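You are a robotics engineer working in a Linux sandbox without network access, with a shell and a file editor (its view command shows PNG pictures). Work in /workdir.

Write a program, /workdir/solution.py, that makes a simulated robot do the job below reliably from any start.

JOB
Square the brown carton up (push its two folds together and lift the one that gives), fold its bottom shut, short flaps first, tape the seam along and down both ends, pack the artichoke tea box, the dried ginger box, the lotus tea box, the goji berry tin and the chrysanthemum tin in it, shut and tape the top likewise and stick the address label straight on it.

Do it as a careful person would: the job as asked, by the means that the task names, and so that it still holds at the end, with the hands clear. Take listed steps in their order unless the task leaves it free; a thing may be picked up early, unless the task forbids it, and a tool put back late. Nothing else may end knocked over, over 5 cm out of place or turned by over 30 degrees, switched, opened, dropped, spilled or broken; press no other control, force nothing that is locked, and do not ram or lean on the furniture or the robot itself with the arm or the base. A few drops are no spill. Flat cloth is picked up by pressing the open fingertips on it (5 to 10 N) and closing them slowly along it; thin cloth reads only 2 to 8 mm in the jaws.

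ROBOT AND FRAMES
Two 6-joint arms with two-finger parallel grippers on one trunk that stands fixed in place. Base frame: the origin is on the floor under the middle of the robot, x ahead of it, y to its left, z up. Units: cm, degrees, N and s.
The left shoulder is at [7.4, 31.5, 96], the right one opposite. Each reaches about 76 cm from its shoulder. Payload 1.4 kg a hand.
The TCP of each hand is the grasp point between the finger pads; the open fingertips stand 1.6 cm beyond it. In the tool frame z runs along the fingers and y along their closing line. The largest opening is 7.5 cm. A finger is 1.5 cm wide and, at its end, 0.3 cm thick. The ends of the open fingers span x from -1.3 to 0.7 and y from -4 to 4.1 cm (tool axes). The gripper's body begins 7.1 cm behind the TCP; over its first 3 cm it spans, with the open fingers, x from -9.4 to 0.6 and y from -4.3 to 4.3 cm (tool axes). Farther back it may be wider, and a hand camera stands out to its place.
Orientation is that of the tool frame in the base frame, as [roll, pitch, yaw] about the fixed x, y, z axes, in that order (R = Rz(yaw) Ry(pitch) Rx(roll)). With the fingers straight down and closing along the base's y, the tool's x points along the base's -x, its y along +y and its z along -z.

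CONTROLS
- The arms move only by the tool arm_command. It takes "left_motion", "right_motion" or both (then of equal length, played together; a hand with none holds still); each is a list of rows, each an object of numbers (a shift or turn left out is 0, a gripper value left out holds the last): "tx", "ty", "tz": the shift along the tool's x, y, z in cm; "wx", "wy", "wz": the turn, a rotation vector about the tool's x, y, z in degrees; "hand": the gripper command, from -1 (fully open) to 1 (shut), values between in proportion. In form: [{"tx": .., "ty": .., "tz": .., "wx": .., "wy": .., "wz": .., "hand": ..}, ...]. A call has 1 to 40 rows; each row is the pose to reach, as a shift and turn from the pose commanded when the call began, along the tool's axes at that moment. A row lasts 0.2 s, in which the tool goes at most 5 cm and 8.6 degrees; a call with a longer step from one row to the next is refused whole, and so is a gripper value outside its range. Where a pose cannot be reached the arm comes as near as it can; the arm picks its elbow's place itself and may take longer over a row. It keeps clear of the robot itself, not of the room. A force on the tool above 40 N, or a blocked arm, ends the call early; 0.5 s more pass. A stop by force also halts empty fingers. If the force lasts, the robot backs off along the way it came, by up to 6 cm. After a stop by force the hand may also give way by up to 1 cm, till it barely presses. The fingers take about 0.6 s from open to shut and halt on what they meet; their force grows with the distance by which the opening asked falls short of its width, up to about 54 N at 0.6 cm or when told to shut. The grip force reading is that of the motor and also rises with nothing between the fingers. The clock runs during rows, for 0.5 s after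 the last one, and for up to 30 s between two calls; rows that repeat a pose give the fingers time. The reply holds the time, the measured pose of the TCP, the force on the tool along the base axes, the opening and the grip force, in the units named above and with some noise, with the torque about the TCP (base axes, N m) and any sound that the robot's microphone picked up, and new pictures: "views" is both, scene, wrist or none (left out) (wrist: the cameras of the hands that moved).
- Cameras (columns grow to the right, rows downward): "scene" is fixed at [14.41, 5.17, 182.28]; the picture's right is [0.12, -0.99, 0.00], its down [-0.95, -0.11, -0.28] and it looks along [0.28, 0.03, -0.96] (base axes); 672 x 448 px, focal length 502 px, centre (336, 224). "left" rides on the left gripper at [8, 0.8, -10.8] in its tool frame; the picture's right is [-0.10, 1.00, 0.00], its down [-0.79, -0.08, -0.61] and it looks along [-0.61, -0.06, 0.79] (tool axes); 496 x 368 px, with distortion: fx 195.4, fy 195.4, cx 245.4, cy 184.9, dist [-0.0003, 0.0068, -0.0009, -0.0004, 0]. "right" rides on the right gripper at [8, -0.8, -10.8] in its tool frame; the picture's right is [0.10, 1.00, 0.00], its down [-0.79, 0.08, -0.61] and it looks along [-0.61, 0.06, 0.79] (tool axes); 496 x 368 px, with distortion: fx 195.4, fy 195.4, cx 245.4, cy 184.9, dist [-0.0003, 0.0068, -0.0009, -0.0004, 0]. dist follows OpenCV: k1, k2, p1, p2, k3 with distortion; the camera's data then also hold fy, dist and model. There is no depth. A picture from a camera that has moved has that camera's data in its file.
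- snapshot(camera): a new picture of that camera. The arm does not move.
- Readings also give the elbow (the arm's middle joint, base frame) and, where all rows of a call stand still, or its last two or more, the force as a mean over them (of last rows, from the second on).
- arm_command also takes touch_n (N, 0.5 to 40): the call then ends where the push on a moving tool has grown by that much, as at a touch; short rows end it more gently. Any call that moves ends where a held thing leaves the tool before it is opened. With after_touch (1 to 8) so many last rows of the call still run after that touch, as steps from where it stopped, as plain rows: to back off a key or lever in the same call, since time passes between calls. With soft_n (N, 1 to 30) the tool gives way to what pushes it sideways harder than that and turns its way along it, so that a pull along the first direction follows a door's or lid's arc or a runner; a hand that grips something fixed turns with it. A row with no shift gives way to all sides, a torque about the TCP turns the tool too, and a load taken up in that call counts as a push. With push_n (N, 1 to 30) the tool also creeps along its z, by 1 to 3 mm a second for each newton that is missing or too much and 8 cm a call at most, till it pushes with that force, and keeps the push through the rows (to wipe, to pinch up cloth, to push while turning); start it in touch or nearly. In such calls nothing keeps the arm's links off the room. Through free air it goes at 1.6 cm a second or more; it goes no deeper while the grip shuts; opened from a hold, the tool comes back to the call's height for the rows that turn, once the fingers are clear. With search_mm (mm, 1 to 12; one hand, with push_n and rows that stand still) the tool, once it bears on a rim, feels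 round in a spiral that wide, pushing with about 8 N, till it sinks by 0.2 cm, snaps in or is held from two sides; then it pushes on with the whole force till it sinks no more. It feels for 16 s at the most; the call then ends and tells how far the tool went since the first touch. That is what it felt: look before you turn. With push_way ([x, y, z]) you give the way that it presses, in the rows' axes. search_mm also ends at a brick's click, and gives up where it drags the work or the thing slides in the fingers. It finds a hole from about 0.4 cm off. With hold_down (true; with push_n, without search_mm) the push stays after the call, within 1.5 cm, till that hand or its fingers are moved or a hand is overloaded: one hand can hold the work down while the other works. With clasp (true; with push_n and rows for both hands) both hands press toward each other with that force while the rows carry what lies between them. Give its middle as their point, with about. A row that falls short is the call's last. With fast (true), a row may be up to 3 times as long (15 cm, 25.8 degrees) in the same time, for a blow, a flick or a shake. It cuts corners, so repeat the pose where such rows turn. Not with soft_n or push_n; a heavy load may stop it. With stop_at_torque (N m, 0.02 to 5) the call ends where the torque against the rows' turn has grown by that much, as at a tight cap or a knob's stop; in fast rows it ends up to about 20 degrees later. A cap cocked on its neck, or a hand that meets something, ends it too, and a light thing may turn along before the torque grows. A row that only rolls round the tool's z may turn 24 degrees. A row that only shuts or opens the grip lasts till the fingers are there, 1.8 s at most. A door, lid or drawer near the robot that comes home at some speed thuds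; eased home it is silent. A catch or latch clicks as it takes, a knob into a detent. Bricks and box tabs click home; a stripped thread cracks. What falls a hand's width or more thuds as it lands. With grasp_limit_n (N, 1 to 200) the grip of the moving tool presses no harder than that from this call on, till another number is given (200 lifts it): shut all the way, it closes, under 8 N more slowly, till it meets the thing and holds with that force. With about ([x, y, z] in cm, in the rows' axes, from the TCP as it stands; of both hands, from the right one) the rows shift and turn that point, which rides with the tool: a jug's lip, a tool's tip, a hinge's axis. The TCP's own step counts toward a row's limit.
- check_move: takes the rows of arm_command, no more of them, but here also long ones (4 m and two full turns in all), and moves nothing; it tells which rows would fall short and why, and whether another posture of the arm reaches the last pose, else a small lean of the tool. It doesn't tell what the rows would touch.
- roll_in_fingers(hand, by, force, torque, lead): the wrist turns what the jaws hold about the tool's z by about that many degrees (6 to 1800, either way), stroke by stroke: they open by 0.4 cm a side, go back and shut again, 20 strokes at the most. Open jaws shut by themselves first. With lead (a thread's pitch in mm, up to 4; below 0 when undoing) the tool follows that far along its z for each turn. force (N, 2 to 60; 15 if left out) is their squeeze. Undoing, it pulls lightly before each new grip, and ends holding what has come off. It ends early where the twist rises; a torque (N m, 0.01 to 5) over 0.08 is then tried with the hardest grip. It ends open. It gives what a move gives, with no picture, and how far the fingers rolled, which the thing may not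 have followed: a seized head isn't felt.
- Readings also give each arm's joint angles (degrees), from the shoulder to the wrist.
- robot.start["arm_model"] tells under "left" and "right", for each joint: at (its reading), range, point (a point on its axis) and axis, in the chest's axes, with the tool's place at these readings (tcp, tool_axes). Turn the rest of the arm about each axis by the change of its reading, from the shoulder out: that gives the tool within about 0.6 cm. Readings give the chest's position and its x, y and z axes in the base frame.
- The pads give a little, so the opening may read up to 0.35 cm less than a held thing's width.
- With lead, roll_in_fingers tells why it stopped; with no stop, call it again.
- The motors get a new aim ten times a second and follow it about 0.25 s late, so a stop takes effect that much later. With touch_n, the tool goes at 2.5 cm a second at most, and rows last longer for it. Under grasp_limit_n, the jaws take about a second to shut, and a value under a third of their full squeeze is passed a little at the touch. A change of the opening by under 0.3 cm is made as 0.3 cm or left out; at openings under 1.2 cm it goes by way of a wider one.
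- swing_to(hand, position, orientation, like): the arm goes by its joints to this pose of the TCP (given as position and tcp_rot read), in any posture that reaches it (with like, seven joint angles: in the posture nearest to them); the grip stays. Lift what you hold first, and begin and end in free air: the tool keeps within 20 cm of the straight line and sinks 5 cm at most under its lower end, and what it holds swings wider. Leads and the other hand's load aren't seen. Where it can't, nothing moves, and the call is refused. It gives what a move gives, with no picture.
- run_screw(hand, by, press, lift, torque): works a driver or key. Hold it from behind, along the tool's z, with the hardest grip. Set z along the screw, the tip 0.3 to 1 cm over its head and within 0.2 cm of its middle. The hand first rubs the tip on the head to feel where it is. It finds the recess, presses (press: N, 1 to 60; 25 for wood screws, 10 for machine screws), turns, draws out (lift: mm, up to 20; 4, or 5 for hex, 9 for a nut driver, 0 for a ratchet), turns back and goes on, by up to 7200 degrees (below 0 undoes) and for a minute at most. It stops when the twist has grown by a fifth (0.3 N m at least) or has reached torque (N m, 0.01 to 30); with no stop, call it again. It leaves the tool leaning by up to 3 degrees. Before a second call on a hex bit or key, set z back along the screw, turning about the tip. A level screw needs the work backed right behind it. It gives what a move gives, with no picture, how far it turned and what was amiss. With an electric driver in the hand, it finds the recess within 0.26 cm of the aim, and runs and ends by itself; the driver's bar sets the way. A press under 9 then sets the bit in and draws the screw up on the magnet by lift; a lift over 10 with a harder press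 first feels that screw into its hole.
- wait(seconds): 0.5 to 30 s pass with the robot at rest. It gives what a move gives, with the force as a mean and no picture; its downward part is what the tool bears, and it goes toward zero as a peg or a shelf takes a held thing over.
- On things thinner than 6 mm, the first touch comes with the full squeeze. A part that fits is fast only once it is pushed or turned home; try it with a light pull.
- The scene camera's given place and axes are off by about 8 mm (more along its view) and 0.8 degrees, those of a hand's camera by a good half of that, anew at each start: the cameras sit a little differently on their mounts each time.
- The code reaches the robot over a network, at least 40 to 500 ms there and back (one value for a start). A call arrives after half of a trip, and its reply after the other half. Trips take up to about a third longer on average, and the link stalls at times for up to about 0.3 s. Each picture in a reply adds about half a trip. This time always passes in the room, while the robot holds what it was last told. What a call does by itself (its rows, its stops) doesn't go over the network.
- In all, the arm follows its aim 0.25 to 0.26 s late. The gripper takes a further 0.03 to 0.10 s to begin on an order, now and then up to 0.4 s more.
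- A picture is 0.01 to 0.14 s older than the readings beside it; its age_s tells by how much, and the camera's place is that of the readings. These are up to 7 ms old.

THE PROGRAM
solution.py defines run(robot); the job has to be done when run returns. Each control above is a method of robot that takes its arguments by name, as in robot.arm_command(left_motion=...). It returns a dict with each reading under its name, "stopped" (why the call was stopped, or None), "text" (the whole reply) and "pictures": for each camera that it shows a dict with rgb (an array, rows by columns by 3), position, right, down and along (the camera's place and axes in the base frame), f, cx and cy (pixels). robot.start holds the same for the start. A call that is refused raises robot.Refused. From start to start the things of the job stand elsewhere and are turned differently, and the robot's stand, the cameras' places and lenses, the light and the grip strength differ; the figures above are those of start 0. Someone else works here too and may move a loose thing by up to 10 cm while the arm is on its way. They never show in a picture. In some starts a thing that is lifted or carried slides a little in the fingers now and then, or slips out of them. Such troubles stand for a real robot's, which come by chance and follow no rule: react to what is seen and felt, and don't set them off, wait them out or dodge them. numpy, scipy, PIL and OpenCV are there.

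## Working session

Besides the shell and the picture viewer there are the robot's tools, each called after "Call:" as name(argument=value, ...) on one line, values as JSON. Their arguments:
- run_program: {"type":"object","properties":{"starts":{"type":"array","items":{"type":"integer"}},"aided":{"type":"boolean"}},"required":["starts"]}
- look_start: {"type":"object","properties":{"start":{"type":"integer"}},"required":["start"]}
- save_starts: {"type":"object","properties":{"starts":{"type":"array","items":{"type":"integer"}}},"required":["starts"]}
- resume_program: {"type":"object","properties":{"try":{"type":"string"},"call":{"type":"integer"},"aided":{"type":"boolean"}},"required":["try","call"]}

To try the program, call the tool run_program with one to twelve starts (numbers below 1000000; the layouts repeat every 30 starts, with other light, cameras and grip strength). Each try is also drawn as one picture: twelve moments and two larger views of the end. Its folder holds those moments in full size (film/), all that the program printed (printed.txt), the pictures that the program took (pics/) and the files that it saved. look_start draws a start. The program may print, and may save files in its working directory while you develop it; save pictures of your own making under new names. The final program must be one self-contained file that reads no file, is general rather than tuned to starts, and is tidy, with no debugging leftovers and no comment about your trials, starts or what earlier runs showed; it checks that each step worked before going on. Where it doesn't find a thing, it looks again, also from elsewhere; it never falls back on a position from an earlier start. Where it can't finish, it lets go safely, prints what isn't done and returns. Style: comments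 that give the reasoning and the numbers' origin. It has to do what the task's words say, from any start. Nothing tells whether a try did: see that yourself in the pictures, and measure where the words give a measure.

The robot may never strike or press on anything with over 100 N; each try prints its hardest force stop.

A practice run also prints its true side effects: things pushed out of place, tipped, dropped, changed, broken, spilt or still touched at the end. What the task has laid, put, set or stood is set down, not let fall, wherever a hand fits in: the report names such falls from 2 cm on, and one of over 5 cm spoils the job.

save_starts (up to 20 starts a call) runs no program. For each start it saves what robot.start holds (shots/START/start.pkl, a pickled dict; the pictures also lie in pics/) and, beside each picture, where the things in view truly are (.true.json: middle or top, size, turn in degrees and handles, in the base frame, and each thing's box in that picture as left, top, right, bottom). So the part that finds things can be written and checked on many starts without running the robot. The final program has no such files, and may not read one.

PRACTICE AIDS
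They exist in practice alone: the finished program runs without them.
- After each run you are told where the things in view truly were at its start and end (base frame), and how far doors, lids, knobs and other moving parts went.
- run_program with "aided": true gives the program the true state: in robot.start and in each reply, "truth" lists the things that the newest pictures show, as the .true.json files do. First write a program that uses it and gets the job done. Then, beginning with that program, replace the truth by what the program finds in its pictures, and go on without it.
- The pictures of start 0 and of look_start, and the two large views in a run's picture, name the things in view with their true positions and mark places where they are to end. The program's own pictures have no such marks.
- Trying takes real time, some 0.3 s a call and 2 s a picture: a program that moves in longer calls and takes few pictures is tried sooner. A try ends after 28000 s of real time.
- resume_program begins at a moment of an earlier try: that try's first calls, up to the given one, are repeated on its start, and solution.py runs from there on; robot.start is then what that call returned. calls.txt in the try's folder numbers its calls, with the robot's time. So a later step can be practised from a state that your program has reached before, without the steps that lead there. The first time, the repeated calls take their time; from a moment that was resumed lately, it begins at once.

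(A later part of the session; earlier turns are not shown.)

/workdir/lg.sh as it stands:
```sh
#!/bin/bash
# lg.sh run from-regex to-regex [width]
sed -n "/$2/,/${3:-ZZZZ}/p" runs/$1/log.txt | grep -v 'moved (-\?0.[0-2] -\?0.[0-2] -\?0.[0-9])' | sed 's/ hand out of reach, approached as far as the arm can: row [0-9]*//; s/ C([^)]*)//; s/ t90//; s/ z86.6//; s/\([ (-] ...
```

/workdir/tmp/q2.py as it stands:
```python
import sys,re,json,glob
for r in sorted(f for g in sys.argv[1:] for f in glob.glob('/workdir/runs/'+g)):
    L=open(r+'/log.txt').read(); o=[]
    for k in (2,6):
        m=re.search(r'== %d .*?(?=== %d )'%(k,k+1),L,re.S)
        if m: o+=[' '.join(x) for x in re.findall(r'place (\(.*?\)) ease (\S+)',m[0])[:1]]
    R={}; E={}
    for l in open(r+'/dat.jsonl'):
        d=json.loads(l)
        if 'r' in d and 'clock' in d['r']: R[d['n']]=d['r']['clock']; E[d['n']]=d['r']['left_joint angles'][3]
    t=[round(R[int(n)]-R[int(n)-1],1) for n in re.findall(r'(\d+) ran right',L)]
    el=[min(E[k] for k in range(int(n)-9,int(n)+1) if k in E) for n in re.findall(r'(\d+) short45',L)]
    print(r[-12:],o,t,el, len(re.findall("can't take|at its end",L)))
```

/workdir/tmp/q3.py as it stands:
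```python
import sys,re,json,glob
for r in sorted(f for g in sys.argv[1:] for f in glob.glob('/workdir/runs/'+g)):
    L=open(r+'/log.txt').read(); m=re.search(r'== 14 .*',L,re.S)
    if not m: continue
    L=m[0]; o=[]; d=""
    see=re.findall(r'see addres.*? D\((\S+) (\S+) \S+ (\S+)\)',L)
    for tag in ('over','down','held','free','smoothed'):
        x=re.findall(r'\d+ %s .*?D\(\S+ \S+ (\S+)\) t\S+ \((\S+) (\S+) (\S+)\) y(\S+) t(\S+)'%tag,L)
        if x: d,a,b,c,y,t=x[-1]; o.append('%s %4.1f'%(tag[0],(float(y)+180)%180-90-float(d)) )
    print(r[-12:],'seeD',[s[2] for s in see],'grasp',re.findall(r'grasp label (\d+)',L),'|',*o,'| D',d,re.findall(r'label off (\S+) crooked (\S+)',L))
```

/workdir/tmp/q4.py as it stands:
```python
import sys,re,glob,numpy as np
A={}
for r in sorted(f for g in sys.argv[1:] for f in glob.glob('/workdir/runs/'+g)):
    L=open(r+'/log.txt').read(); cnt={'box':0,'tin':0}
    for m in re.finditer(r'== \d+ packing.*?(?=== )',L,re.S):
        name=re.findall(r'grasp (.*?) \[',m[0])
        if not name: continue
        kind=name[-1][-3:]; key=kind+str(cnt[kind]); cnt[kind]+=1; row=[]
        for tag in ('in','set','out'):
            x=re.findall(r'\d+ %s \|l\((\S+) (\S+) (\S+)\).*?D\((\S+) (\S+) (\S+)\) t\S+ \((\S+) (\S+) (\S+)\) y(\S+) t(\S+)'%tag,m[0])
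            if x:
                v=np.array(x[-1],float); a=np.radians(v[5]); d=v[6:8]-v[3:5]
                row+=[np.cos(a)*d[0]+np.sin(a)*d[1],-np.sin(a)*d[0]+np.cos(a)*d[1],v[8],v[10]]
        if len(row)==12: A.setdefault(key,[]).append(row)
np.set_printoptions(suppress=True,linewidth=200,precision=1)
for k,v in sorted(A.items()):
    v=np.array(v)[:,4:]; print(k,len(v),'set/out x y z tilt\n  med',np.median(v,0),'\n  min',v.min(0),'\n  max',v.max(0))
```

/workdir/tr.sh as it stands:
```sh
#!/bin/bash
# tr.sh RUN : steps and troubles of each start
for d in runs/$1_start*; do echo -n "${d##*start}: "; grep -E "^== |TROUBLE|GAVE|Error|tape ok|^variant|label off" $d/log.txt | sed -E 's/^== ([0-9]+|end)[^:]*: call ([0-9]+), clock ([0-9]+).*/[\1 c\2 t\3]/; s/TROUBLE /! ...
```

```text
truly, at the end (base frame, cm): brown carton middle [52.0, -3.4, 79.2], turned -128.0 degrees; address label middle [48.4, -0.2, 84.5], turned -37.0 degrees; red tape gun middle [44.4, 29.4, 76.9], turned -89.0 degrees; brown carton right wall middle [39.2, -7.3, 79.2], turned to 92.3 degrees (shut 90.0, open 0.0); brown carton right top flap middle [41.7, -4.4, 83.9], turned to 90.0 degrees (shut 90.0, open 0.0); brown carton back wall middle [40.2, 6.5, 79.2], turned to 87.7 degrees (shut 90.0, open 0.0); brown carton back top flap middle [43.2, 4.1, 84.3], turned to 90.2 degrees (shut 90.0, open 0.0); label feeder middle [58.9, -36.3, 77.7], turned -116.0 degrees; brown carton left top flap middle [50.5, 7.4, 83.9], turned to 90.0 degrees (shut 90.0, open 0.0); brown carton left wall middle [53.0, 10.3, 79.2], turned to 92.3 degrees (shut 90.0, open 0.0); brown carton front top flap middle [49.0, -1.1, 84.3], turned to 90.3 degrees (shut 90.0, open 0.0)
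truly, parts that move: brown carton left bottom flap turns from 90 (shut) to 0 (open) degrees: 0 at the start, 0 to 128.7 on the way, 89.7 at the end; brown carton left wall turns from 90 (shut) to 0 (open) degrees: 2 at the start, 2 to 96.1 on the way, 92.3 at the end; brown carton right bottom flap turns from 90 (shut) to 0 (open) degrees: -0 at the start, -0 to 129.6 on the way, 89.7 at the end; brown carton front bottom flap turns from 90 (shut) to 0 (open) degrees: 0 at the start, -0.2 to 90.3 on the way, 90 at the end; brown carton back bottom flap turns from 90 (shut) to 0 (open) degrees: 0 at the start, -21.3 to 90.3 on the way, 90 at the end; brown carton back wall turns from 90 (shut) to 0 (open) degrees: 178 at the start, 45 to 178 on the way, 87.7 at the end; brown carton right wall turns from 90 (shut) to 0 (open) degrees: 2 at the start, 2 to 135 on the way, 92.3 at the end; brown carton left top flap turns from 90 (shut) to 0 (open) degrees: 0 at the start, -3 to 127.9 on the way, 90 at the end

start 199: the program ran to its end; ended at 815 s after 483 calls; force stops 0; side effects: none; picture: runs/060_start199/film.png
truly, at the start (base frame, cm): brown carton middle [41.6, -0.1, 74.2], turned -81.0 degrees; artichoke tea box middle [65.1, 30.6, 76.8], turned -88.0 degrees; brown carton inside top [37.2, -0.7, 81.8], turned -81.0 degrees; dried ginger box middle [57.7, 30.4, 76.8], turned -88.0 degrees; lotus tea box middle [50.4, 30.1, 76.8], turned -88.0 degrees; goji berry tin middle [63.3, 19.8, 76.8], turned -88.0 degrees; chrysanthemum tin middle [53.3, 19.4, 76.8], turned -88.0 degrees; address label middle [52.9, -33.4, 81.5], turned -113.0 degrees; brown carton right bottom flap middle [36.1, -19.6, 74.4], turned to -0.0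 degrees (shut 90.0, open 0.0); label feeder middle [55.3, -34.5, 77.7], turned -113.0 degrees; brown carton back bottom flap middle [35.1, -16.2, 75.1], turned to 0.0 degrees (shut 90.0, open 0.0); brown carton back wall middle [43.9, -14.9, 75.1], turned to 178.0 degrees (shut 90.0, open 0.0); red tape gun middle [38.8, 30.2, 76.9], turned -91.0 degrees; water cooler cool paddle middle [64.4, 59.5, 80.1], turned to -0.0 degrees (shut 0.0, open 22.0); water cooler cold paddle middle [64.4, 70.5, 80.1], turned to -0.0 degrees (shut 0.0, open 22.0); brown carton back top flap middle [52.7, -13.5, 75.1], turned to 0.0 degrees (shut 90.0, open 0.0)
truly, at the end (base frame, cm): brown carton middle [48.9, -1.4, 79.2], turned -121.0 degrees; address label middle [45.3, 1.0, 84.5], turned -31.0 degrees; red tape gun middle [38.8, 31.1, 76.9], turned -89.0 degrees; label feeder middle [55.3, -34.5, 77.7], turned -113.0 degrees; brown carton right wall middle [36.6, -6.8, 79.2], turned to 91.9 degrees (shut 90.0, open 0.0); brown carton right top flap middle [38.7, -3.6, 83.9], turned to 90.0 degrees (shut 90.0, open 0.0); brown carton back top flap middle [39.2, 5.0, 84.3], turned to 90.2 degrees (shut 90.0, open 0.0); brown carton left top flap middle [46.1, 9.2, 83.9], turned to 90.0 degrees (shut 90.0, open 0.0); brown carton back wall middle [36.0, 7.0, 79.2], turned to 88.1 degrees (shut 90.0, open 0.0); brown carton left wall middle [48.2, 12.4, 79.2], turned to 91.9 degrees (shut 90.0, open 0.0); brown carton front top flap middle [45.6, 0.6, 84.3], turned to 90.3 degrees (shut 90.0, open 0.0); herb order board middle [58.1, 25.4, 74.4], turned -88.0 degrees
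truly, parts that move: brown carton right bottom flap turns from 90 (shut) to 0 (open) degrees: -0 at the start, -1.1 to 133.3 on the way, 89.7 at the end; brown carton back bottom flap turns from 90 (shut) to 0 (open) degrees: 0 at the start, -21.3 to 90.3 on the way, 90 at the end; brown carton back wall turns from 90 (shut) to 0 (open) degrees: 178 at the start, 45 to 178 on the way, 88.1 at the end; water cooler cool paddle turns from 0 (shut) to 22 (open) degrees: -0 at the start, -0 to -0 on the way, -0 at the end; water cooler cold paddle turns from 0 (shut) to 22 (open) degrees: -0 at the start, -0 to -0 on the way, -0 at the end; brown carton back top flap turns from 90 (shut) to 0 (open) degrees: 0 at the start, -1.9 to 90.3 on the way, 90.2 at the end; brown carton front bottom flap turns from 90 (shut) to 0 (open) degrees: 0 at the start, -0.5 to 90.3 on the way, 90 at the end; brown carton right wall turns from 90 (shut) to 0 (open) degrees: 2 at the start, 2 to 135 on the way, 91.9 at the end

start 200: the program ran to its end; ended at 807 s after 472 calls; force stops 0; side effects: none; picture: runs/060_start200/film.png
truly, at the start (base frame, cm): brown carton middle [40.3, -2.7, 74.2], turned -88.0 degrees; artichoke tea box middle [60.0, 31.5, 76.8], turned -90.0 degrees; brown carton inside top [35.9, -2.8, 81.8], turned -88.0 degrees; dried ginger box middle [52.6, 31.5, 76.8], turned -90.0 degrees; lotus tea box middle [45.2, 31.5, 76.8], turned -90.0 degrees; goji berry tin middle [57.8, 20.7, 76.8], turned -90.0 degrees; chrysanthemum tin middle [47.8, 20.7, 76.8], turned -90.0 degrees; address label middle [49.8, -36.2, 81.5], turned -78.0 degrees; brown carton right bottom flap middle [32.5, -21.5, 74.4], turned to -0.0 degrees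 (shut 90.0, open 0.0); label feeder middle [52.3, -35.7, 77.7], turned -78.0 degrees; brown carton back bottom flap middle [32.0, -18.0, 75.1], turned to 0.0 degrees (shut 90.0, open 0.0); brown carton back wall middle [40.8, -17.7, 75.1], turned to 178.0 degrees (shut 90.0, open 0.0); red tape gun middle [33.8, 29.0, 76.9], turned -89.0 degrees; brown carton back top flap middle [49.7, -17.4, 75.1], turned to 0.0 degrees (shut 90.0, open 0.0); water cooler cool paddle middle [59.4, 59.5, 80.1], turned to -0.0 degrees (shut 0.0, open 22.0); brown carton front bottom flap middle [31.5, -3.0, 74.2], turned to 0.0 degrees (shut 90.0, open 0.0)
truly, at the end (base frame, cm): brown carton middle [47.4, -1.6, 79.2], turned -119.0 degrees; address label middle [43.4, 1.1, 84.5], turned -28.0 degrees; red tape gun middle [33.9, 29.2, 76.9], turned -87.0 degrees; label feeder middle [52.3, -35.7, 77.7], turned -78.0 degrees; brown carton right wall middle [35.3, -7.3, 79.2], turned to 92.4 degrees (shut 90.0, open 0.0); brown carton left top flap middle [44.3, 8.9, 83.9], turned to 90.0 degrees (shut 90.0, open 0.0); brown carton right top flap middle [37.4, -4.1, 83.9], turned to 90.0 degrees (shut 90.0, open 0.0); brown carton back top flap middle [37.6, 4.6, 84.3], turned to 90.2 degrees (shut 90.0, open 0.0); brown carton back wall middle [34.3, 6.4, 79.2], turned to 87.6 degrees (shut 90.0, open 0.0); brown carton left wall middle [46.3, 12.2, 79.2], turned to 92.4 degrees (shut 90.0, open 0.0); herb order board middle [52.8, 26.5, 74.4], turned -90.0 degrees; brown carton front top flap middle [44.0, 0.2, 84.3], turned to 90.3 degrees (shut 90.0, open 0.0)
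truly, parts that move: brown carton right bottom flap turns from 90 (shut) to 0 (open) degrees: -0 at the start, -0 to 128.9 on the way, 89.7 at the end; brown carton back bottom flap turns from 90 (shut) to 0 (open) degrees: 0 at the start, -20.2 to 90.3 on the way, 90 at the end; brown carton back wall turns from 90 (shut) to 0 (open) degrees: 178 at the start, 45 to 178 on the way, 87.6 at the end; brown carton back top flap turns from 90 (shut) to 0 (open) degrees: 0 at the start, -0.8 to 90.3 on the way, 90.2 at the end; water cooler cool paddle turns from 0 (shut) to 22 (open) degrees: -0 at the start, -0 to -0 on the way, -0 at the end; brown carton front bottom flap turns from 90 (shut) to 0 (open) degrees: 0 at the start, -1.1 to 90.3 on the way, 90 at the end; brown carton right wall turns from 90 (shut) to 0 (open) degrees: 2 at the start, 2 to 135 on the way, 92.4 at the end; brown carton left wall turns from 90 (shut) to 0 (open) degrees: 2 at the start, 2 to 113.3 on the way, 92.4 at the end

start 205: the program ran to its end; ended at 781 s after 456 calls; force stops 0; side effects: none; picture: runs/060_start205/film.png
truly, at the start (base frame, cm): brown carton middle [45.6, -1.7, 74.2], turned -71.0 degrees; artichoke tea box middle [65.0, 31.5, 76.8], turned -90.0 degrees; brown carton inside top [41.4, -3.1, 81.8], turned -71.0 degrees; dried ginger box middle [57.6, 31.5, 76.8], turned -90.0 degrees; lotus tea box middle [50.2, 31.5, 76.8], turned -90.0 degrees; goji berry tin middle [62.8, 20.7, 76.8], turned -90.0 degrees; chrysanthemum tin middle [52.8, 20.7, 76.8], turned -90.0 degrees; address label middle [53.3, -35.4, 81.5], turned -110.0 degrees; brown carton front bottom flap middle [37.2, -4.5, 74.2], turned to 0.0 degrees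 (shut 90.0, open 0.0); brown carton left bottom flap middle [36.5, -1.1, 74.8], turned to 0.0 degrees (shut 90.0, open 0.0); brown carton back bottom flap middle [42.0, -18.7, 75.1], turned to 0.0 degrees (shut 90.0, open 0.0); brown carton left wall middle [44.5, 1.7, 74.8], turned to 2.0 degrees (shut 90.0, open 0.0); brown carton back wall middle [50.4, -15.9, 75.1], turned to 178.0 degrees (shut 90.0, open 0.0); brown carton left top flap middle [52.5, 4.4, 74.8], turned to 0.0 degrees (shut 90.0, open 0.0); brown carton front top flap middle [54.0, 1.2, 74.2], turned to 0.0 degrees (shut 90.0, open 0.0); brown carton back top flap middle [58.9, -13.0, 75.1], turned to 0.0 degrees (shut 90.0, open 0.0)
truly, at the end (base frame, cm): brown carton middle [48.8, -2.7, 79.2], turned -122.0 degrees; address label middle [45.2, 0.2, 84.5], turned -32.0 degrees; red tape gun middle [39.5, 29.9, 76.9], turned -89.0 degrees; brown carton right wall middle [36.5, -7.8, 79.2], turned to 92.4 degrees (shut 90.0, open 0.0); brown carton right top flap middle [38.7, -4.6, 83.9], turned to 90.0 degrees (shut 90.0, open 0.0); label feeder middle [55.8, -36.3, 77.7], turned -110.0 degrees; brown carton back wall middle [36.2, 6.0, 79.2], turned to 87.6 degrees (shut 90.0, open 0.0); brown carton back top flap middle [39.4, 4.0, 84.3], turned to 90.2 degrees (shut 90.0, open 0.0); brown carton left top flap middle [46.3, 8.0, 83.9], turned to 90.0 degrees (shut 90.0, open 0.0); brown carton left wall middle [48.5, 11.2, 79.2], turned to 92.4 degrees (shut 90.0, open 0.0); brown carton front top flap middle [45.6, -0.6, 84.3], turned to 90.3 degrees (shut 90.0, open 0.0); herb order board middle [57.8, 26.5, 74.4], turned -90.0 degrees
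truly, parts that move: brown carton front bottom flap turns from 90 (shut) to 0 (open) degrees: 0 at the start, -0.8 to 90.3 on the way, 90 at the end; brown carton left bottom flap turns from 90 (shut) to 0 (open) degrees: 0 at the start, 0 to 126 on the way, 89.7 at the end; brown carton back bottom flap turns from 90 (shut) to 0 (open) degrees: 0 at the start, -24.9 to 90.3 on the way, 90.2 at the end; brown carton left wall turns from 90 (shut) to 0 (open) degrees: 2 at the start, 2 to 112.1 on the way, 92.4 at the end; brown carton back wall turns from 90 (shut) to 0 (open) degrees: 178 at the start, 45 to 178 on the way, 87.6 at the end; brown carton left top flap turns from 90 (shut) to 0 (open) degrees: 0 at the start, -2.3 to 126.8 on the way, 90 at the end; brown carton front top flap turns from 90 (shut) to 0 (open) degrees: 0 at the start, -19 to 90.3 on the way, 90.3 at the end; brown carton back top flap turns from 90 (shut) to 0 (open) degrees: 0 at the start, -0.5 to 90.3 on the way, 90.2 at the end

start 187: the program ran to its end; ended at 853 s after 550 calls; force stops 0; side effects: none; picture: runs/060_start187/film.png
truly, at the start (base frame, cm): brown carton middle [31.1, 0.5, 74.2], turned -84.0 degrees; artichoke tea box middle [55.0, 31.5, 76.8], turned -90.0 degrees; brown carton inside top [26.6, 0.0, 81.8], turned -84.0 degrees; dried ginger box middle [47.6, 31.5, 76.8], turned -90.0 degrees; lotus tea box middle [40.2, 31.5, 76.8], turned -90.0 degrees; goji berry tin middle [52.8, 20.7, 76.8], turned -90.0 degrees; chrysanthemum tin middle [42.8, 20.7, 76.8], turned -90.0 degrees; address label middle [41.8, -35.3, 81.5], turned -66.0 degrees; brown carton back bottom flap middle [23.8, -15.4, 75.1], turned to 0.0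 degrees (shut 90.0, open 0.0); brown carton front bottom flap middle [22.2, -0.5, 74.2], turned to 0.0 degrees (shut 90.0, open 0.0); brown carton back wall middle [32.6, -14.4, 75.1], turned to 178.0 degrees (shut 90.0, open 0.0); brown carton left bottom flap middle [22.3, 3.1, 74.8], turned to 0.0 degrees (shut 90.0, open 0.0); brown carton left wall middle [30.7, 4.0, 74.8], turned to 2.0 degrees (shut 90.0, open 0.0); brown carton back top flap middle [41.5, -13.5, 75.1], turned to 0.0 degrees (shut 90.0, open 0.0); brown carton front top flap middle [39.9, 1.4, 74.2], turned to 0.0 degrees (shut 90.0, open 0.0); brown carton left top flap middle [39.2, 4.9, 74.8], turned to 0.0 degrees (shut 90.0, open 0.0)
truly, at the end (base frame, cm): brown carton middle [46.4, -0.1, 79.2], turned -115.0 degrees; address label middle [42.5, 1.9, 84.6], turned -26.0 degrees; red tape gun middle [29.4, 29.8, 76.9], turned -89.0 degrees; label feeder middle [44.2, -34.3, 77.7], turned -66.0 degrees; brown carton left top flap middle [42.4, 9.9, 83.9], turned to 90.0 degrees (shut 90.0, open 0.0); herb order board middle [47.9, 26.8, 74.4], turned -91.0 degrees; brown carton left wall middle [44.1, 13.3, 79.2], turned to 90.6 degrees (shut 90.0, open 0.0); brown carton back top flap middle [35.9, 4.9, 84.3], turned to 90.3 degrees (shut 90.0, open 0.0); brown carton back wall middle [32.5, 6.5, 79.2], turned to 89.4 degrees (shut 90.0, open 0.0); brown carton right wall middle [34.7, -7.0, 79.2], turned to 90.6 degrees (shut 90.0, open 0.0); brown carton right top flap middle [36.4, -3.5, 83.9], turned to 90.0 degrees (shut 90.0, open 0.0); brown carton front top flap middle [42.9, 1.5, 84.3], turned to 90.3 degrees (shut 90.0, open 0.0); water cooler cool paddle middle [54.4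, 59.5, 80.1], turned to -0.0 degrees (shut 0.0, open 22.0)
truly, parts that move: brown carton back bottom flap turns from 90 (shut) to 0 (open) degrees: 0 at the start, -20.4 to 90.3 on the way, 90 at the end; brown carton front bottom flap turns from 90 (shut) to 0 (open) degrees: 0 at the start, -0.3 to 90.3 on the way, 90 at the end; brown carton back wall turns from 90 (shut) to 0 (open) degrees: 178 at the start, 45 to 178 on the way, 89.4 at the end; brown carton left bottom flap turns from 90 (shut) to 0 (open) degrees: 0 at the start, 0 to 126.6 on the way, 89.7 at the end; brown carton left wall turns from 90 (shut) to 0 (open) degrees: 2 at the start, 2 to 135 on the way, 90.6 at the end; brown carton back top flap turns from 90 (shut) to 0 (open) degrees: 0 at the start, -1.6 to 90.3 on the way, 90.3 at the end; brown carton front top flap turns from 90 (shut) to 0 (open) degrees: 0 at the start, -16.7 to 90.3 on the way, 90.3 at the end; brown carton left top flap turns from 90 (shut) to 0 (open) degrees: 0 at the start, -6.3 to 126.6 on the way, 90 at the end

start 203: the program ran to its end; ended at 803 s after 475 calls; force stops 0; side effects: none; picture: runs/060_start203/film.png
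truly, at the start (base frame, cm): brown carton middle [41.0, -0.1, 74.2], turned -75.0 degrees; artichoke tea box middle [60.0, 30.3, 76.8], turned -90.0 degrees; brown carton inside top [36.7, -1.3, 81.8], turned -75.0 degrees; dried ginger box middle [52.6, 30.4, 76.8], turned -90.0 degrees; lotus tea box middle [45.2, 30.4, 76.8], turned -90.0 degrees; goji berry tin middle [57.8, 19.6, 76.8], turned -90.0 degrees; chrysanthemum tin middle [47.8, 19.6, 76.8], turned -90.0 degrees; address label middle [51.3, -31.3, 81.5], turned -85.0 degrees; brown carton right bottom flap middle [37.6, -20.2, 74.4], turned to -0.0 degrees (shut 90.0, open 0.0); label feeder middle [53.9, -31.1, 77.7], turned -85.0 degrees; brown carton back bottom flap middle [36.3, -16.9, 75.1], turned to 0.0 degrees (shut 90.0, open 0.0); water cooler cool paddle middle [59.4, 59.5, 80.1], turned to -0.0 degrees (shut 0.0, open 22.0); brown carton back wall middle [44.9, -14.6, 75.1], turned to 178.0 degrees (shut 90.0, open 0.0); red tape gun middle [34.3, 29.0, 76.9], turned -90.0 degrees; water cooler cold paddle middle [59.4, 70.5, 80.1], turned to -0.0 degrees (shut 0.0, open 22.0); brown carton back top flap middle [53.5, -12.2, 75.1], turned to 0.0 degrees (shut 90.0, open 0.0)
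truly, at the end (base frame, cm): brown carton middle [45.8, -2.1, 79.2], turned -120.0 degrees; address label middle [42.0, 0.8, 84.5], turned -31.0 degrees; red tape gun middle [34.0, 28.3, 76.9], turned -90.0 degrees; brown carton right wall middle [33.8, -7.7, 79.2], turned to 92.4 degrees (shut 90.0, open 0.0); label feeder middle [53.9, -31.1, 77.7], turned -85.0 degrees; brown carton right top flap middle [35.8, -4.5, 83.9], turned to 90.0 degrees (shut 90.0, open 0.0); brown carton left top flap middle [42.8, 8.5, 83.9], turned to 90.0 degrees (shut 90.0, open 0.0); brown carton back top flap middle [36.1, 4.2, 84.3], turned to 90.2 degrees (shut 90.0, open 0.0); brown carton back wall middle [32.8, 6.1, 79.2], turned to 87.6 degrees (shut 90.0, open 0.0); brown carton left wall middle [44.9, 11.7, 79.2], turned to 92.4 degrees (shut 90.0, open 0.0); herb order board middle [52.8, 25.4, 74.4], turned -90.0 degrees; brown carton front top flap middle [42.5, -0.2, 84.3], turned to 90.3 degrees (shut 90.0, open 0.0)
truly, parts that move: brown carton right bottom flap turns from 90 (shut) to 0 (open) degrees: -0 at the start, -0 to 131.5 on the way, 89.7 at the end; brown carton back bottom flap turns from 90 (shut) to 0 (open) degrees: 0 at the start, -20.4 to 90.3 on the way, 90 at the end; water cooler cool paddle turns from 0 (shut) to 22 (open) degrees: -0 at the start, -0 to -0 on the way, -0 at the end; brown carton back wall turns from 90 (shut) to 0 (open) degrees: 178 at the start, 45 to 178 on the way, 87.6 at the end; water cooler cold paddle turns from 0 (shut) to 22 (open) degrees: -0 at the start, -0 to -0 on the way, -0 at the end; brown carton back top flap turns from 90 (shut) to 0 (open) degrees: 0 at the start, -1 to 90.3 on the way, 90.2 at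 the end; brown carton front bottom flap turns from 90 (shut) to 0 (open) degrees: 0 at the start, -0.5 to 90.3 on the way, 90 at the end; brown carton left wall turns from 90 (shut) to 0 (open) degrees: 2 at the start, 2 to 116 on the way, 92.4 at the end
```

```bash
cd /workdir; rm -rf old/src_060; cp -r src old/src_060; ./tr.sh 060 | sed -E 's/\[([0-9]+) c[0-9]+ t[0-9]+\]/\1/g' | cut -c1-330; grep -c leant runs/060_*/log.txt | grep -v ":0"; python3 tmp/q2.py '060_*'; python3 tmp/q3.py '060_*' | sed -E "s/seeD \[[^]]*\]//"; python3 tmp/q4.py '060_*' | head -8; grep -h "^tape " runs/060_*/log.txt
```

```text
180: 2 3 4 5 6 7 8 9 10 11 12 13 14 15 label off 0.2 crooked 0.3 True [end c481 t856] 
182: 2 3 4 5 6 7 8 9 10 11 12 13 14 15 label off 0.3 crooked 0.9 True [end c475 t819] 
187: 2 3 4 5 6 7 8 9 10 11 12 13 !tape gun has slid in fingers 14 15 label off 0.4 crooked 1.5 True [end c550 t853] 
189: 2 3 4 5 6 7 !a thing has slipped out of fingers !lotus tea box does not stay in place !lotus tea box does not stay in place 8 9 10 11 12 13 14 15 label off 0.1 crooked 0.5 True [end c618 t953] 
190: 2 3 4 5 6 7 8 9 10 11 12 13 14 15 label off 0.3 crooked 0.4 True [end c503 t844] 
195: 2 3 4 5 6 7 8 9 10 11 12 13 14 15 label off 0.1 crooked 0.3 True [end c472 t812] 
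196: 2 3 4 5 6 7 8 9 10 11 12 13 14 15 label off 0.1 crooked 0.5 True [end c472 t764] 
198: 2 3 4 5 6 7 8 9 10 11 12 13 14 15 label off 0.2 crooked 0.5 True [end c492 t801] 
199: 2 3 4 5 6 7 8 9 10 11 12 13 14 15 label off 0.4 crooked 0.2 True [end c483 t815] 
200: 2 3 4 5 6 7 8 9 10 11 12 13 14 15 label off 0.2 crooked 0.9 True [end c472 t807] 
203: 2 3 4 5 6 7 8 9 10 11 12 13 14 15 label off 0.4 crooked 0.7 True [end c475 t803] 
205: 2 3 4 5 6 7 8 9 10 11 12 13 14 15 label off 0.2 crooked 0.0 True [end c456 t781] 
runs/060_start187/log.txt:1
060_start180 ['(43.5 0.3 -40.9) 1.9', '(41.6 2.4 -35.6) 2.0'] [8.7, 8.5] [47.5, 87.4] 0
060_start182 ['(42.4 1.3 -30.4) 1.7', '(39.8 3.9 -27.7) 1.6'] [8.5, 8.7] [69.3, 103.4] 0
060_start187 ['(40.7 2.1 -27.7) 1.2', '(38.1 3.6 -25.0) 1.0'] [8.6, 8.6] [80.1, 107.8] 0
060_start189 ['(43.2 0.6 -37.8) 1.8', '(43.1 1.0 -34.5) 1.9'] [8.4, 8.5] [59.0, 84.5] 0
060_start190 ['(43.2 0.6 -37.8) 1.8', '(43.8 5.3 -30.5) 2.4'] [8.7, 8.5] [56.9, 88.2] 0
060_start195 ['(42.8 0.9 -30.8) 1.7', '(40.0 3.2 -29.0) 1.9'] [8.7, 8.7] [71.1, 100.8] 0
060_start196 ['(43.2 0.6 -37.8) 1.8', '(42.4 5.7 -33.8) 2.6'] [8.4, 8.5] [55.0, 89.4] 0
060_start198 ['(45.9 -3.3 -35.2) 1.2', '(46.3 1.4 -38.4) 1.4'] [8.6, 8.6] [41.9, 64.2] 0
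060_start199 ['(43.2 0.6 -37.8) 1.8', '(42.3 1.3 -36.5) 2.3'] [8.7, 8.7] [56.0, 85.1] 0
060_start200 ['(42.8 0.9 -30.8) 1.7', '(40.2 1.8 -29.8) 1.9'] [8.7, 8.5] [72.2, 99.1] 0
060_start203 ['(42.7 1.1 -31.4) 1.7', '(40.3 1.5 -31.7) 1.9'] [8.7, 8.7] [75.7, 97.3] 0
060_start205 ['(43.5 0.2 -40.9) 1.9', '(42.5 0.1 -36.4) 2.0'] [8.6, 8.7] [53.1, 82.5] 0
060_start180  grasp ['0'] | o  0.1 d  0.1 h  0.1 f  0.1 s  0.1 | D -0.1 [('0.2', '0.3')]
060_start182  grasp ['1'] | o -1.1 d -0.1 h -0.1 f -1.1 s -1.1 | D -2.9 [('0.3', '0.9')]
060_start187  grasp ['7'] | o -1.5 d -1.5 h -1.5 f -1.5 s -1.5 | D 0.5 [('0.4', '1.5')]
060_start189  grasp ['0'] | o  1.5 d  1.5 h  1.5 f  1.5 s  1.5 | D -0.5 [('0.1', '0.5')]
060_start190  grasp ['0'] | o -0.9 d  0.1 h  0.1 f  0.1 s  0.1 | D -0.1 [('0.3', '0.4')]
060_start195  grasp ['0'] | o  0.9 d -0.1 h -0.1 f -0.1 s -0.1 | D -1.9 [('0.1', '0.3')]
060_start196  grasp ['0'] | o -0.9 d -0.9 h -0.9 f -0.9 s -0.9 | D -0.1 [('0.1', '0.5')]
060_start198  grasp ['0'] | o -1.4 d  0.6 h  0.6 f  0.6 s  0.6 | D 0.4 [('0.2', '0.5')]
060_start199  grasp ['5'] | o -1.4 d -0.4 h -0.4 f -0.4 s -0.4 | D 1.4 [('0.4', '0.2')]
060_start200  grasp ['0'] | o -0.2 d  0.8 h  0.8 f  0.8 s  0.8 | D 0.2 [('0.2', '0.9')]
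060_start203  grasp ['1'] | o -0.8 d  0.2 h -0.8 f -0.8 s -0.8 | D 0.8 [('0.4', '0.7')]
060_start205  grasp ['5'] | o -1.2 d -0.2 h -0.2 f -0.2 s -0.2 | D 2.2 [('0.2', '0.0')]
box0 12 set/out x y z tilt
  med [ 3.4  5.7  3.3 16.   3.4  5.7  2.7  0. ] 
  min [ 3.3  5.2  3.3 15.   3.3  5.2  2.7  0. ] 
  max [  4.2   6.2   5.  107.    4.6   6.5   4.6  90. ]
box1 12 set/out x y z tilt
  med [ 3.7 -6.1  3.3 16.   3.6 -6.1  2.7  0. ] 
  min [ 3.2 -6.4  2.9  4.   3.4 -6.5  2.7  0. ] 
  max [ 4.1 -5.4  3.8 17.   3.9 -5.3  2.8  0. ]
tape 7887766666778867666666 776666 998987
tape 7787767777777777677777 777887 876888
tape 7777666667777877666667 777777 888978
tape 7777776777777776777767 777877 888988
tape 7766666676677766666766 788788 987998
tape 6766666766666666667777 778888 888888
tape 6666666676667667666676 887778 789888
tape 7666666666766666666767 877777 787677
tape 6777667777767777667677 555444 889999
tape 7777887777777677777766 777787 899888
tape 7777766677776666666777 888778 899999
tape 7777777766677777777777 877888 888988
tape 7777777788877777777888 765455 999999
tape 7787878877777777878777 776888 999999
tape 7666767666766677776666 677766 788688
tape 7777766778678777777777 987777 889999
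tape 7777777777777777766777 788888 779789
tape 7878877777777777777778 777877 888987
tape 6777667677767777666667 888778 788988
tape 7777777777776777777677 777878 889999
tape 7776666676667777666767 778777 788788
tape 7777877777777777777776 777777 888988
tape 7777766777777777766677 898988 799899
tape 7777777777777777777777 766767 998998
```

```bash
cd /workdir; ./lg.sh 060_start189 "== 7" "== 9" | cut -c1-190; ./lg.sh 060_start187 "== 13" "== 14" | cut -c1-190 | head -32; grep leant runs/060_start187/log.txt
```

```text
== 7 packing: call 250, clock 393, cpu 63.3
grasp lotus tea box [180   0] ease .5
254  see lotus  q0.79/64 1/3 (51.0 31.4 76.8 90.6) D(-.8 .1 .0 -.6)
255 round |l(0 .1 .3) w7.22 D(-.7 -.3 0) (-10.4 29.2 2.8) y34 t0 
257  see lotus  q0.91/57  (51.0 31.4 76.8 91.3) D(-.8 .1 .0 -1.3)
260 grip |l(-.1 0 0) w4.51 D(-.7 -.3 0) (-10.6 29.1 2.8) y34 t0 
   >> 262 stopped in row 6 (left hand): the held thing left the tool; the commanded pose is now the measured one
TROUBLE a thing has slipped out of the fingers
270  see carton q0.71/298 2/3 (42.5 1.4 -33.9) sh91 f[-1,3,-5,-2] D(-.6 -.2 -.1) 
grasp lotus tea box [180   0] ease .6
274  see lotus  q0.00/0 2/3 NO q0.36   (51.3 30.4 76.8 90.4) D(-1.8 -3.0 1.9 26.6)
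278  see lotus  q0.45/34 2/3 (50.2 27.9 76.8 20.2) D(-.7 -.5 1.9 -83.2)
grasp lotus tea box [0 0] ease .1
281  see lotus  q0.58/35 2/3 (55.5 28.1 77.6 10.6) D(-6.0 -.7 1.1 -73.6)
285  see lotus  q0.00/0 2/3 NO q0.41   (55.5 28.1 77.6 10.6) D(-6.0 -.7 1.1 -73.6)
289  see lotus  q0.53/33 2/3 (49.9 27.5 77.7 25.6) D(-.4 -.1 1.0 -88.6)
grasp lotus tea box [0 0] ease .5
292  see lotus  q0.65/32 2/3 (54.0 28.9 78.1 21.8) D(-4.5 -1.5 .6 -84.8)
296  see lotus  q0.43/35 2/3 (49.7 27.4 78.1 22.1) D(-.2 .0 .6 -85.1)
grasp lotus tea box [0 0] ease .7
299  see lotus  q0.69/31 2/3 (54.1 28.3 78.1 16.2) D(-4.6 -.9 .6 -79.2)
303  see lotus  q0.49/34 2/3 (49.7 27.4 78.0 22.1) D(-.2 0 .7 -85.1)
grasp lotus tea box [0 0] ease .7
306  see lotus  q0.65/29 2/3 (54.1 28.4 78.0 15.1) D(-4.6 -1.0 .7 -78.1)
310  see lotus  q0.51/32 2/3 (49.8 27.5 77.7 23.5) D(-.3 -.1 1.0 -86.5)
TROUBLE the lotus tea box does not stay in place
316  see carton q0.73/291 1/3 (42.4 1.3 -33.9) sh92 f[-1,3,-5,-1] D(-.7 -.1 -.1) 
grasp lotus tea box [0 0] ease .7
320  see lotus  q0.55/29 2/3 (53.4 28.1 77.8 15.2) D(-3.9 -.7 .9 -78.2)
324  see lotus  q0.44/35 2/3 (49.8 27.4 77.8 24.5) D(-.3 0 .9 -87.5)
grasp lotus tea box [0 0] ease .7
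327  see lotus  q0.66/31 2/3 (53.6 28.5 78.2 17.7) D(-4.1 -1.1 .5 -80.7)
331  see lotus  q0.44/36 2/3 (49.7 27.2 78.2 23.7) D(-.2 .2 .5 -86.7)
grasp lotus tea box [0 0] ease .7
334  see lotus  q0.74/32 2/3 (53.7 28.4 78.3 16.4) D(-4.2 -1.0 .4 -79.4)
338  see lotus  q0.42/36 2/3 (49.7 27.2 78.1 24.1) D(-.2 .2 .6 -87.1)
grasp lotus tea box [0 0] ease .7
341  see lotus  q0.67/31 2/3 (53.8 28.5 78.1 18.0) D(-4.3 -1.1 .6 -81.0)
345  see lotus  q0.44/36 2/3 (49.8 27.3 78.0 23.3) D(-.3 .1 .7 -86.3)
grasp lotus tea box [0 0] ease .7
348  see lotus  q0.66/30 2/3 (53.9 28.6 78.0 19.7) D(-4.4 -1.2 .7 -82.7)
352  see lotus  q0.43/36 2/3 (49.8 27.3 77.8 23.8) D(-.3 .1 .9 -86.8)
TROUBLE the lotus tea box does not stay in place
358  see carton q0.74/292 1/3 (42.4 1.2 -33.9) sh92 f[-1,3,-5,-1] D(-.7 0 -.1) 
grasp lotus tea box [0 0] ease .6
362  see lotus  q0.62/29 2/3 (52.9 28.0 77.8 13.7) D(-3.4 -.6 .9 -76.7)
366  see lotus  q0.42/36 2/3 (49.8 27.3 78.0 24.2) D(-.3 .1 .7 -87.2)
grasp lotus tea box [0 0] ease .7
369  see lotus  q0.46/26 1/3 (49.7 27.4 78.0 15.5) D(-.2 .0 .7 -78.5)
370 round |l(.2 .1 .2) w7.25 D(-.7 0 -.1) (-8.7 25.7 4.7) y61 t90 
372  see lotus  q0.00/0 2/3 NO q0.37   (49.7 27.4 78.0 15.5) D(-.2 .0 .7 -78.5)
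374 grip |l(.1 .1 .1) w3.92 D(-.7 0 -.1) (-8.9 25.9 4.7) y46 t90 
379  see carton q0.76/311  (42.3 1.2 -34.1) sh92 f[0,3,-5,-1] D(-.6 .0 .1) 
380 in |l(-.2 -.2 -.5) w3.92 D(-.6 .0 .1) (2.6 6.2 8.1) y87 t105 
381 set |l(.5 .0 1.7) w3.92 D(-.3 .2 -.9) (3.1 6.3 5.0) y-90 t107 
385  see lotus  q0.00/0 2/3 NO q0.50   (48.6 4.2 76.7 55.9) D(.9 -.2 1.9 2.1)
385 out |l(-.2 .1 -.1) w5.40 D(-.3 .2 -.9) (4.4 6.3 4.6) y2 t90 
== 8 packing: call 386, clock 559, cpu 115.0
grasp chrysanthemum tin [90  0] ease 1.6
390  see chrysa q0.72/40 1/3 (53.7 20.1 76.8 6.0) D(-.7 .1 .0 .0)
391 round |l(.1 .2 .3) w7.20 D(-.4 .1 -1.0) (-1.8 21.6 2.8) y34 t0 
393  see chrysa q0.75/44 0/3 (53.6 20.1 76.8 6.0) D(-.6 .1 .0 .0)
396 grip |l(-.1 .0 .0) w5.12 D(-.4 .1 -1.1) (-1.9 21.5 2.8) y34 t0 
401  see carton q0.75/245  (42.7 1.3 -35.1) sh92 f[0,3,-4,-1] D(-.6 0 .1) 
402 in |l(.1 .1 .3) w5.12 D(-.7 -.1 .1) (-3.9 -1.0 8.5) y-7 t7 
403 set |l(.1 .0 .3) w5.12 D(-.8 0 -.9) (-4.0 -1.0 3.1) y-7 t7 
407  see chrysa q0.73/22 0/3 (39.3 2.9 76.7 54.9) D(-.7 .1 -.3 0)
407 out |l(.2 -.3 -.1) w6.13 D(-1.4 -.1 .1) (-4.4 -1.0 2.4) y-7 t0 ftf=-8
== 9 packing: call 408, clock 594, cpu 120.0
== 13 taping the top: call 425, clock 626, cpu 92.8
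grasp gun [0 0 0] ease 3.8, 4.6
428  see tape g q0.95/188  (23.6 14.9 76.9 -88.8) D(.7 0 .0 -.2)
429 round |l(.2 .1 .2) w5.04 |r(.1 .1 .4) w3.20 D(.8 .2 -.2)  tape gun
431  see tape g q0.91/171  (23.6 14.9 76.9 -88.8) D(.7 0 .0 -.2)
438  see carton q0.86/202  (38.4 3.3 -26.6) sh90 f[90,90,90,90] D(.7 .2 .6) 
438  see tape g q0.00/0 1/3 NO q0.29   slid(.0 .0 .0 .0 .0 .0)
TROUBLE the tape gun has slid in the fingers
447  see tape g q0.95/193  (23.3 12.8 76.9 -89.1) D(.8 0 .0 .1)
452  see carton q0.70/343 1/3 (38.3 3.4 -26.1) sh90 f[52,90,51,90] D(.8 .1 .1) btf=53 ftf=52 ltf=88 rtf=88
456  see carton q0.72/273  (38.4 3.6 -26.5) sh89 f[53,90,52,90] D(.8 -.1 .5) btf=53 ftf=52 ltf=88 rtf=88
457 near90 |l(-.4 .0 -.2) |r(-.6 .0 .1) w3.20 D(.9 0 1.5) ftf=50 6.5
463  see carton q0.79/319 1/4 (38.5 3.3 -25.0) sh89 f[90,90,48,90] D(.8 .1 .0) ftf=48
464 far90 |l(.2 .1 .3) |r(-.2 -.2 .2) w3.20 D(.8 .1 .0)  6.5
468  see carton q0.78/252 1/4 (38.5 3.2 -25.6) sh89 f[90,90,90,90] D(.7 .3 .6) 
grasp gun [0 0 0] ease 3.5, 4.3
471  see tape g q0.95/191  (23.3 12.8 76.9 -89.3) D(.8 -.1 .0 .3)
472 round |l(.1 0 .1) w4.97 |r(.1 .1 .4) w3.20 D(.7 .4 .5)  tape gun
474  see tape g q0.89/172  (23.3 12.8 76.9 -89.2) D(.8 0 .0 .2)
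481  see carton q0.83/195  (38.4 3.2 -25.5) sh88 f[90,90,90,90] D(.8 .3 .5) 
481  see tape g q0.71/103  slid(.3 .0 .1 .0 -.3 .3)
   >> 482  heard: rip
   >> 483  heard: rip, rip, snap
487  see carton q0.77/203 0/4 (38.4 3.3 -24.9) sh88 f[90,90,90,90] D(.8 .2 -.1) 
491  see carton q0.88/134  (38.5 3.6 -25.8) sh89 f[90,90,90,90] D(.8 -.1 .8) 
491  see tape g q0.78/92  slid(.2 .0 .2 0 -.2 .5)
   >> 493  heard: rip, rip, rip
493 ran right |l(0 -.1 .0) w2.20 |r(.2 -.1 -.1) D(.8 -.1 .9)  (.1 -9.9 1.4)
   >> 495  heard: rip, rip, rip, rip, rip
495 ran top |l(.1 .3 .0) w2.20 |r(-.1 0 -.1) D(.8 -.1 .9)  (.3 8.8 1.0)
   >> 497  heard: rip, snap, rip, snap
498 ran left |l(.2 .4 .2) w2.20 |r(.1 .1 -.1) D(.8 -.1 .9)  (-16.0 6.6 6.2)
   >> 273  the left forearm leant on something, up to 12 N
```

```bash
cd /workdir; ls; wc -l src/*.py; cat fin.sh; cat mk.sh
```

```text
__pycache__
ex.sh
exp
fin.sh
fk.sh
lg.sh
mk.sh
old
pics
runs
shots
solution.py
src
start0
tmp
tr.sh
     5 src/a_doc.py
   114 src/a_geom.py
   115 src/b_arm.py
   246 src/c_move.py
   170 src/d_things.py
   417 src/e_fit.py
   188 src/e_see.py
    75 src/e_truth.py
   208 src/f_poses.py
   958 src/g_job.py
    57 src/z_dev.py
    13 src/z_run.py
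  2566 total
#!/bin/bash
# fin.sh : the final build, without the development layer
cd /workdir; cat src/a_doc.py src/a_geom.py src/b_arm.py src/c_move.py src/d_things.py src/e_see.py src/e_fit.py src/f_poses.py src/g_job.py src/z_run.py | grep -v '#D$' > ${OUT:-solution.py}
python3 - ${OUT:-solution.py} <<'P'
import sys,ast,builtins,re
src=open(sys.argv[1]).read(); t=ast.parse(src)
stored={n.id for n in ast.walk(t) if isinstance(n,ast.Name) and not isinstance(n.ctx,ast.Load)}|{n.name for n in ast.walk(t) if isinstance(n,(ast.FunctionDef,ast.ClassDef))}|{n.arg for n in ast.walk(t) if isinstance(n,ast.arg)}|{(a.asname or a.name) for n in ast.walk(t) if isinstance(n,(ast.Import,ast.ImportFrom)) for a in n.names}|{n.name for n in ast.walk(t) if isinstance(n,ast.ExceptHandler)}
used={n.id for n in ast.walk(t) if isinstance(n,ast.Name) and isinstance(n.ctx,ast.Load)}|{n.attr for n in ast.walk(t) if isinstance(n,ast.Attribute) and isinstance(n.ctx,ast.Load)}
print('undefined:',{n.id for n in ast.walk(t) if isinstance(n,ast.Name)}-stored-set(dir(builtins)))
print('unused:',sorted(n for n in stored-used if n and not n.startswith('_')), 'lines',src.count('\n'),'longest',max(map(len,src.split('\n'))))
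P
#!/bin/bash
# mk.sh [extra files]: development build
cd /workdir; cat src/a_geom.py src/b_arm.py src/c_move.py src/d_things.py src/e_see.py src/e_fit.py src/e_truth.py src/f_poses.py src/g_job.py "$@" src/z_dev.py > ${OUT:-solution.py}
```

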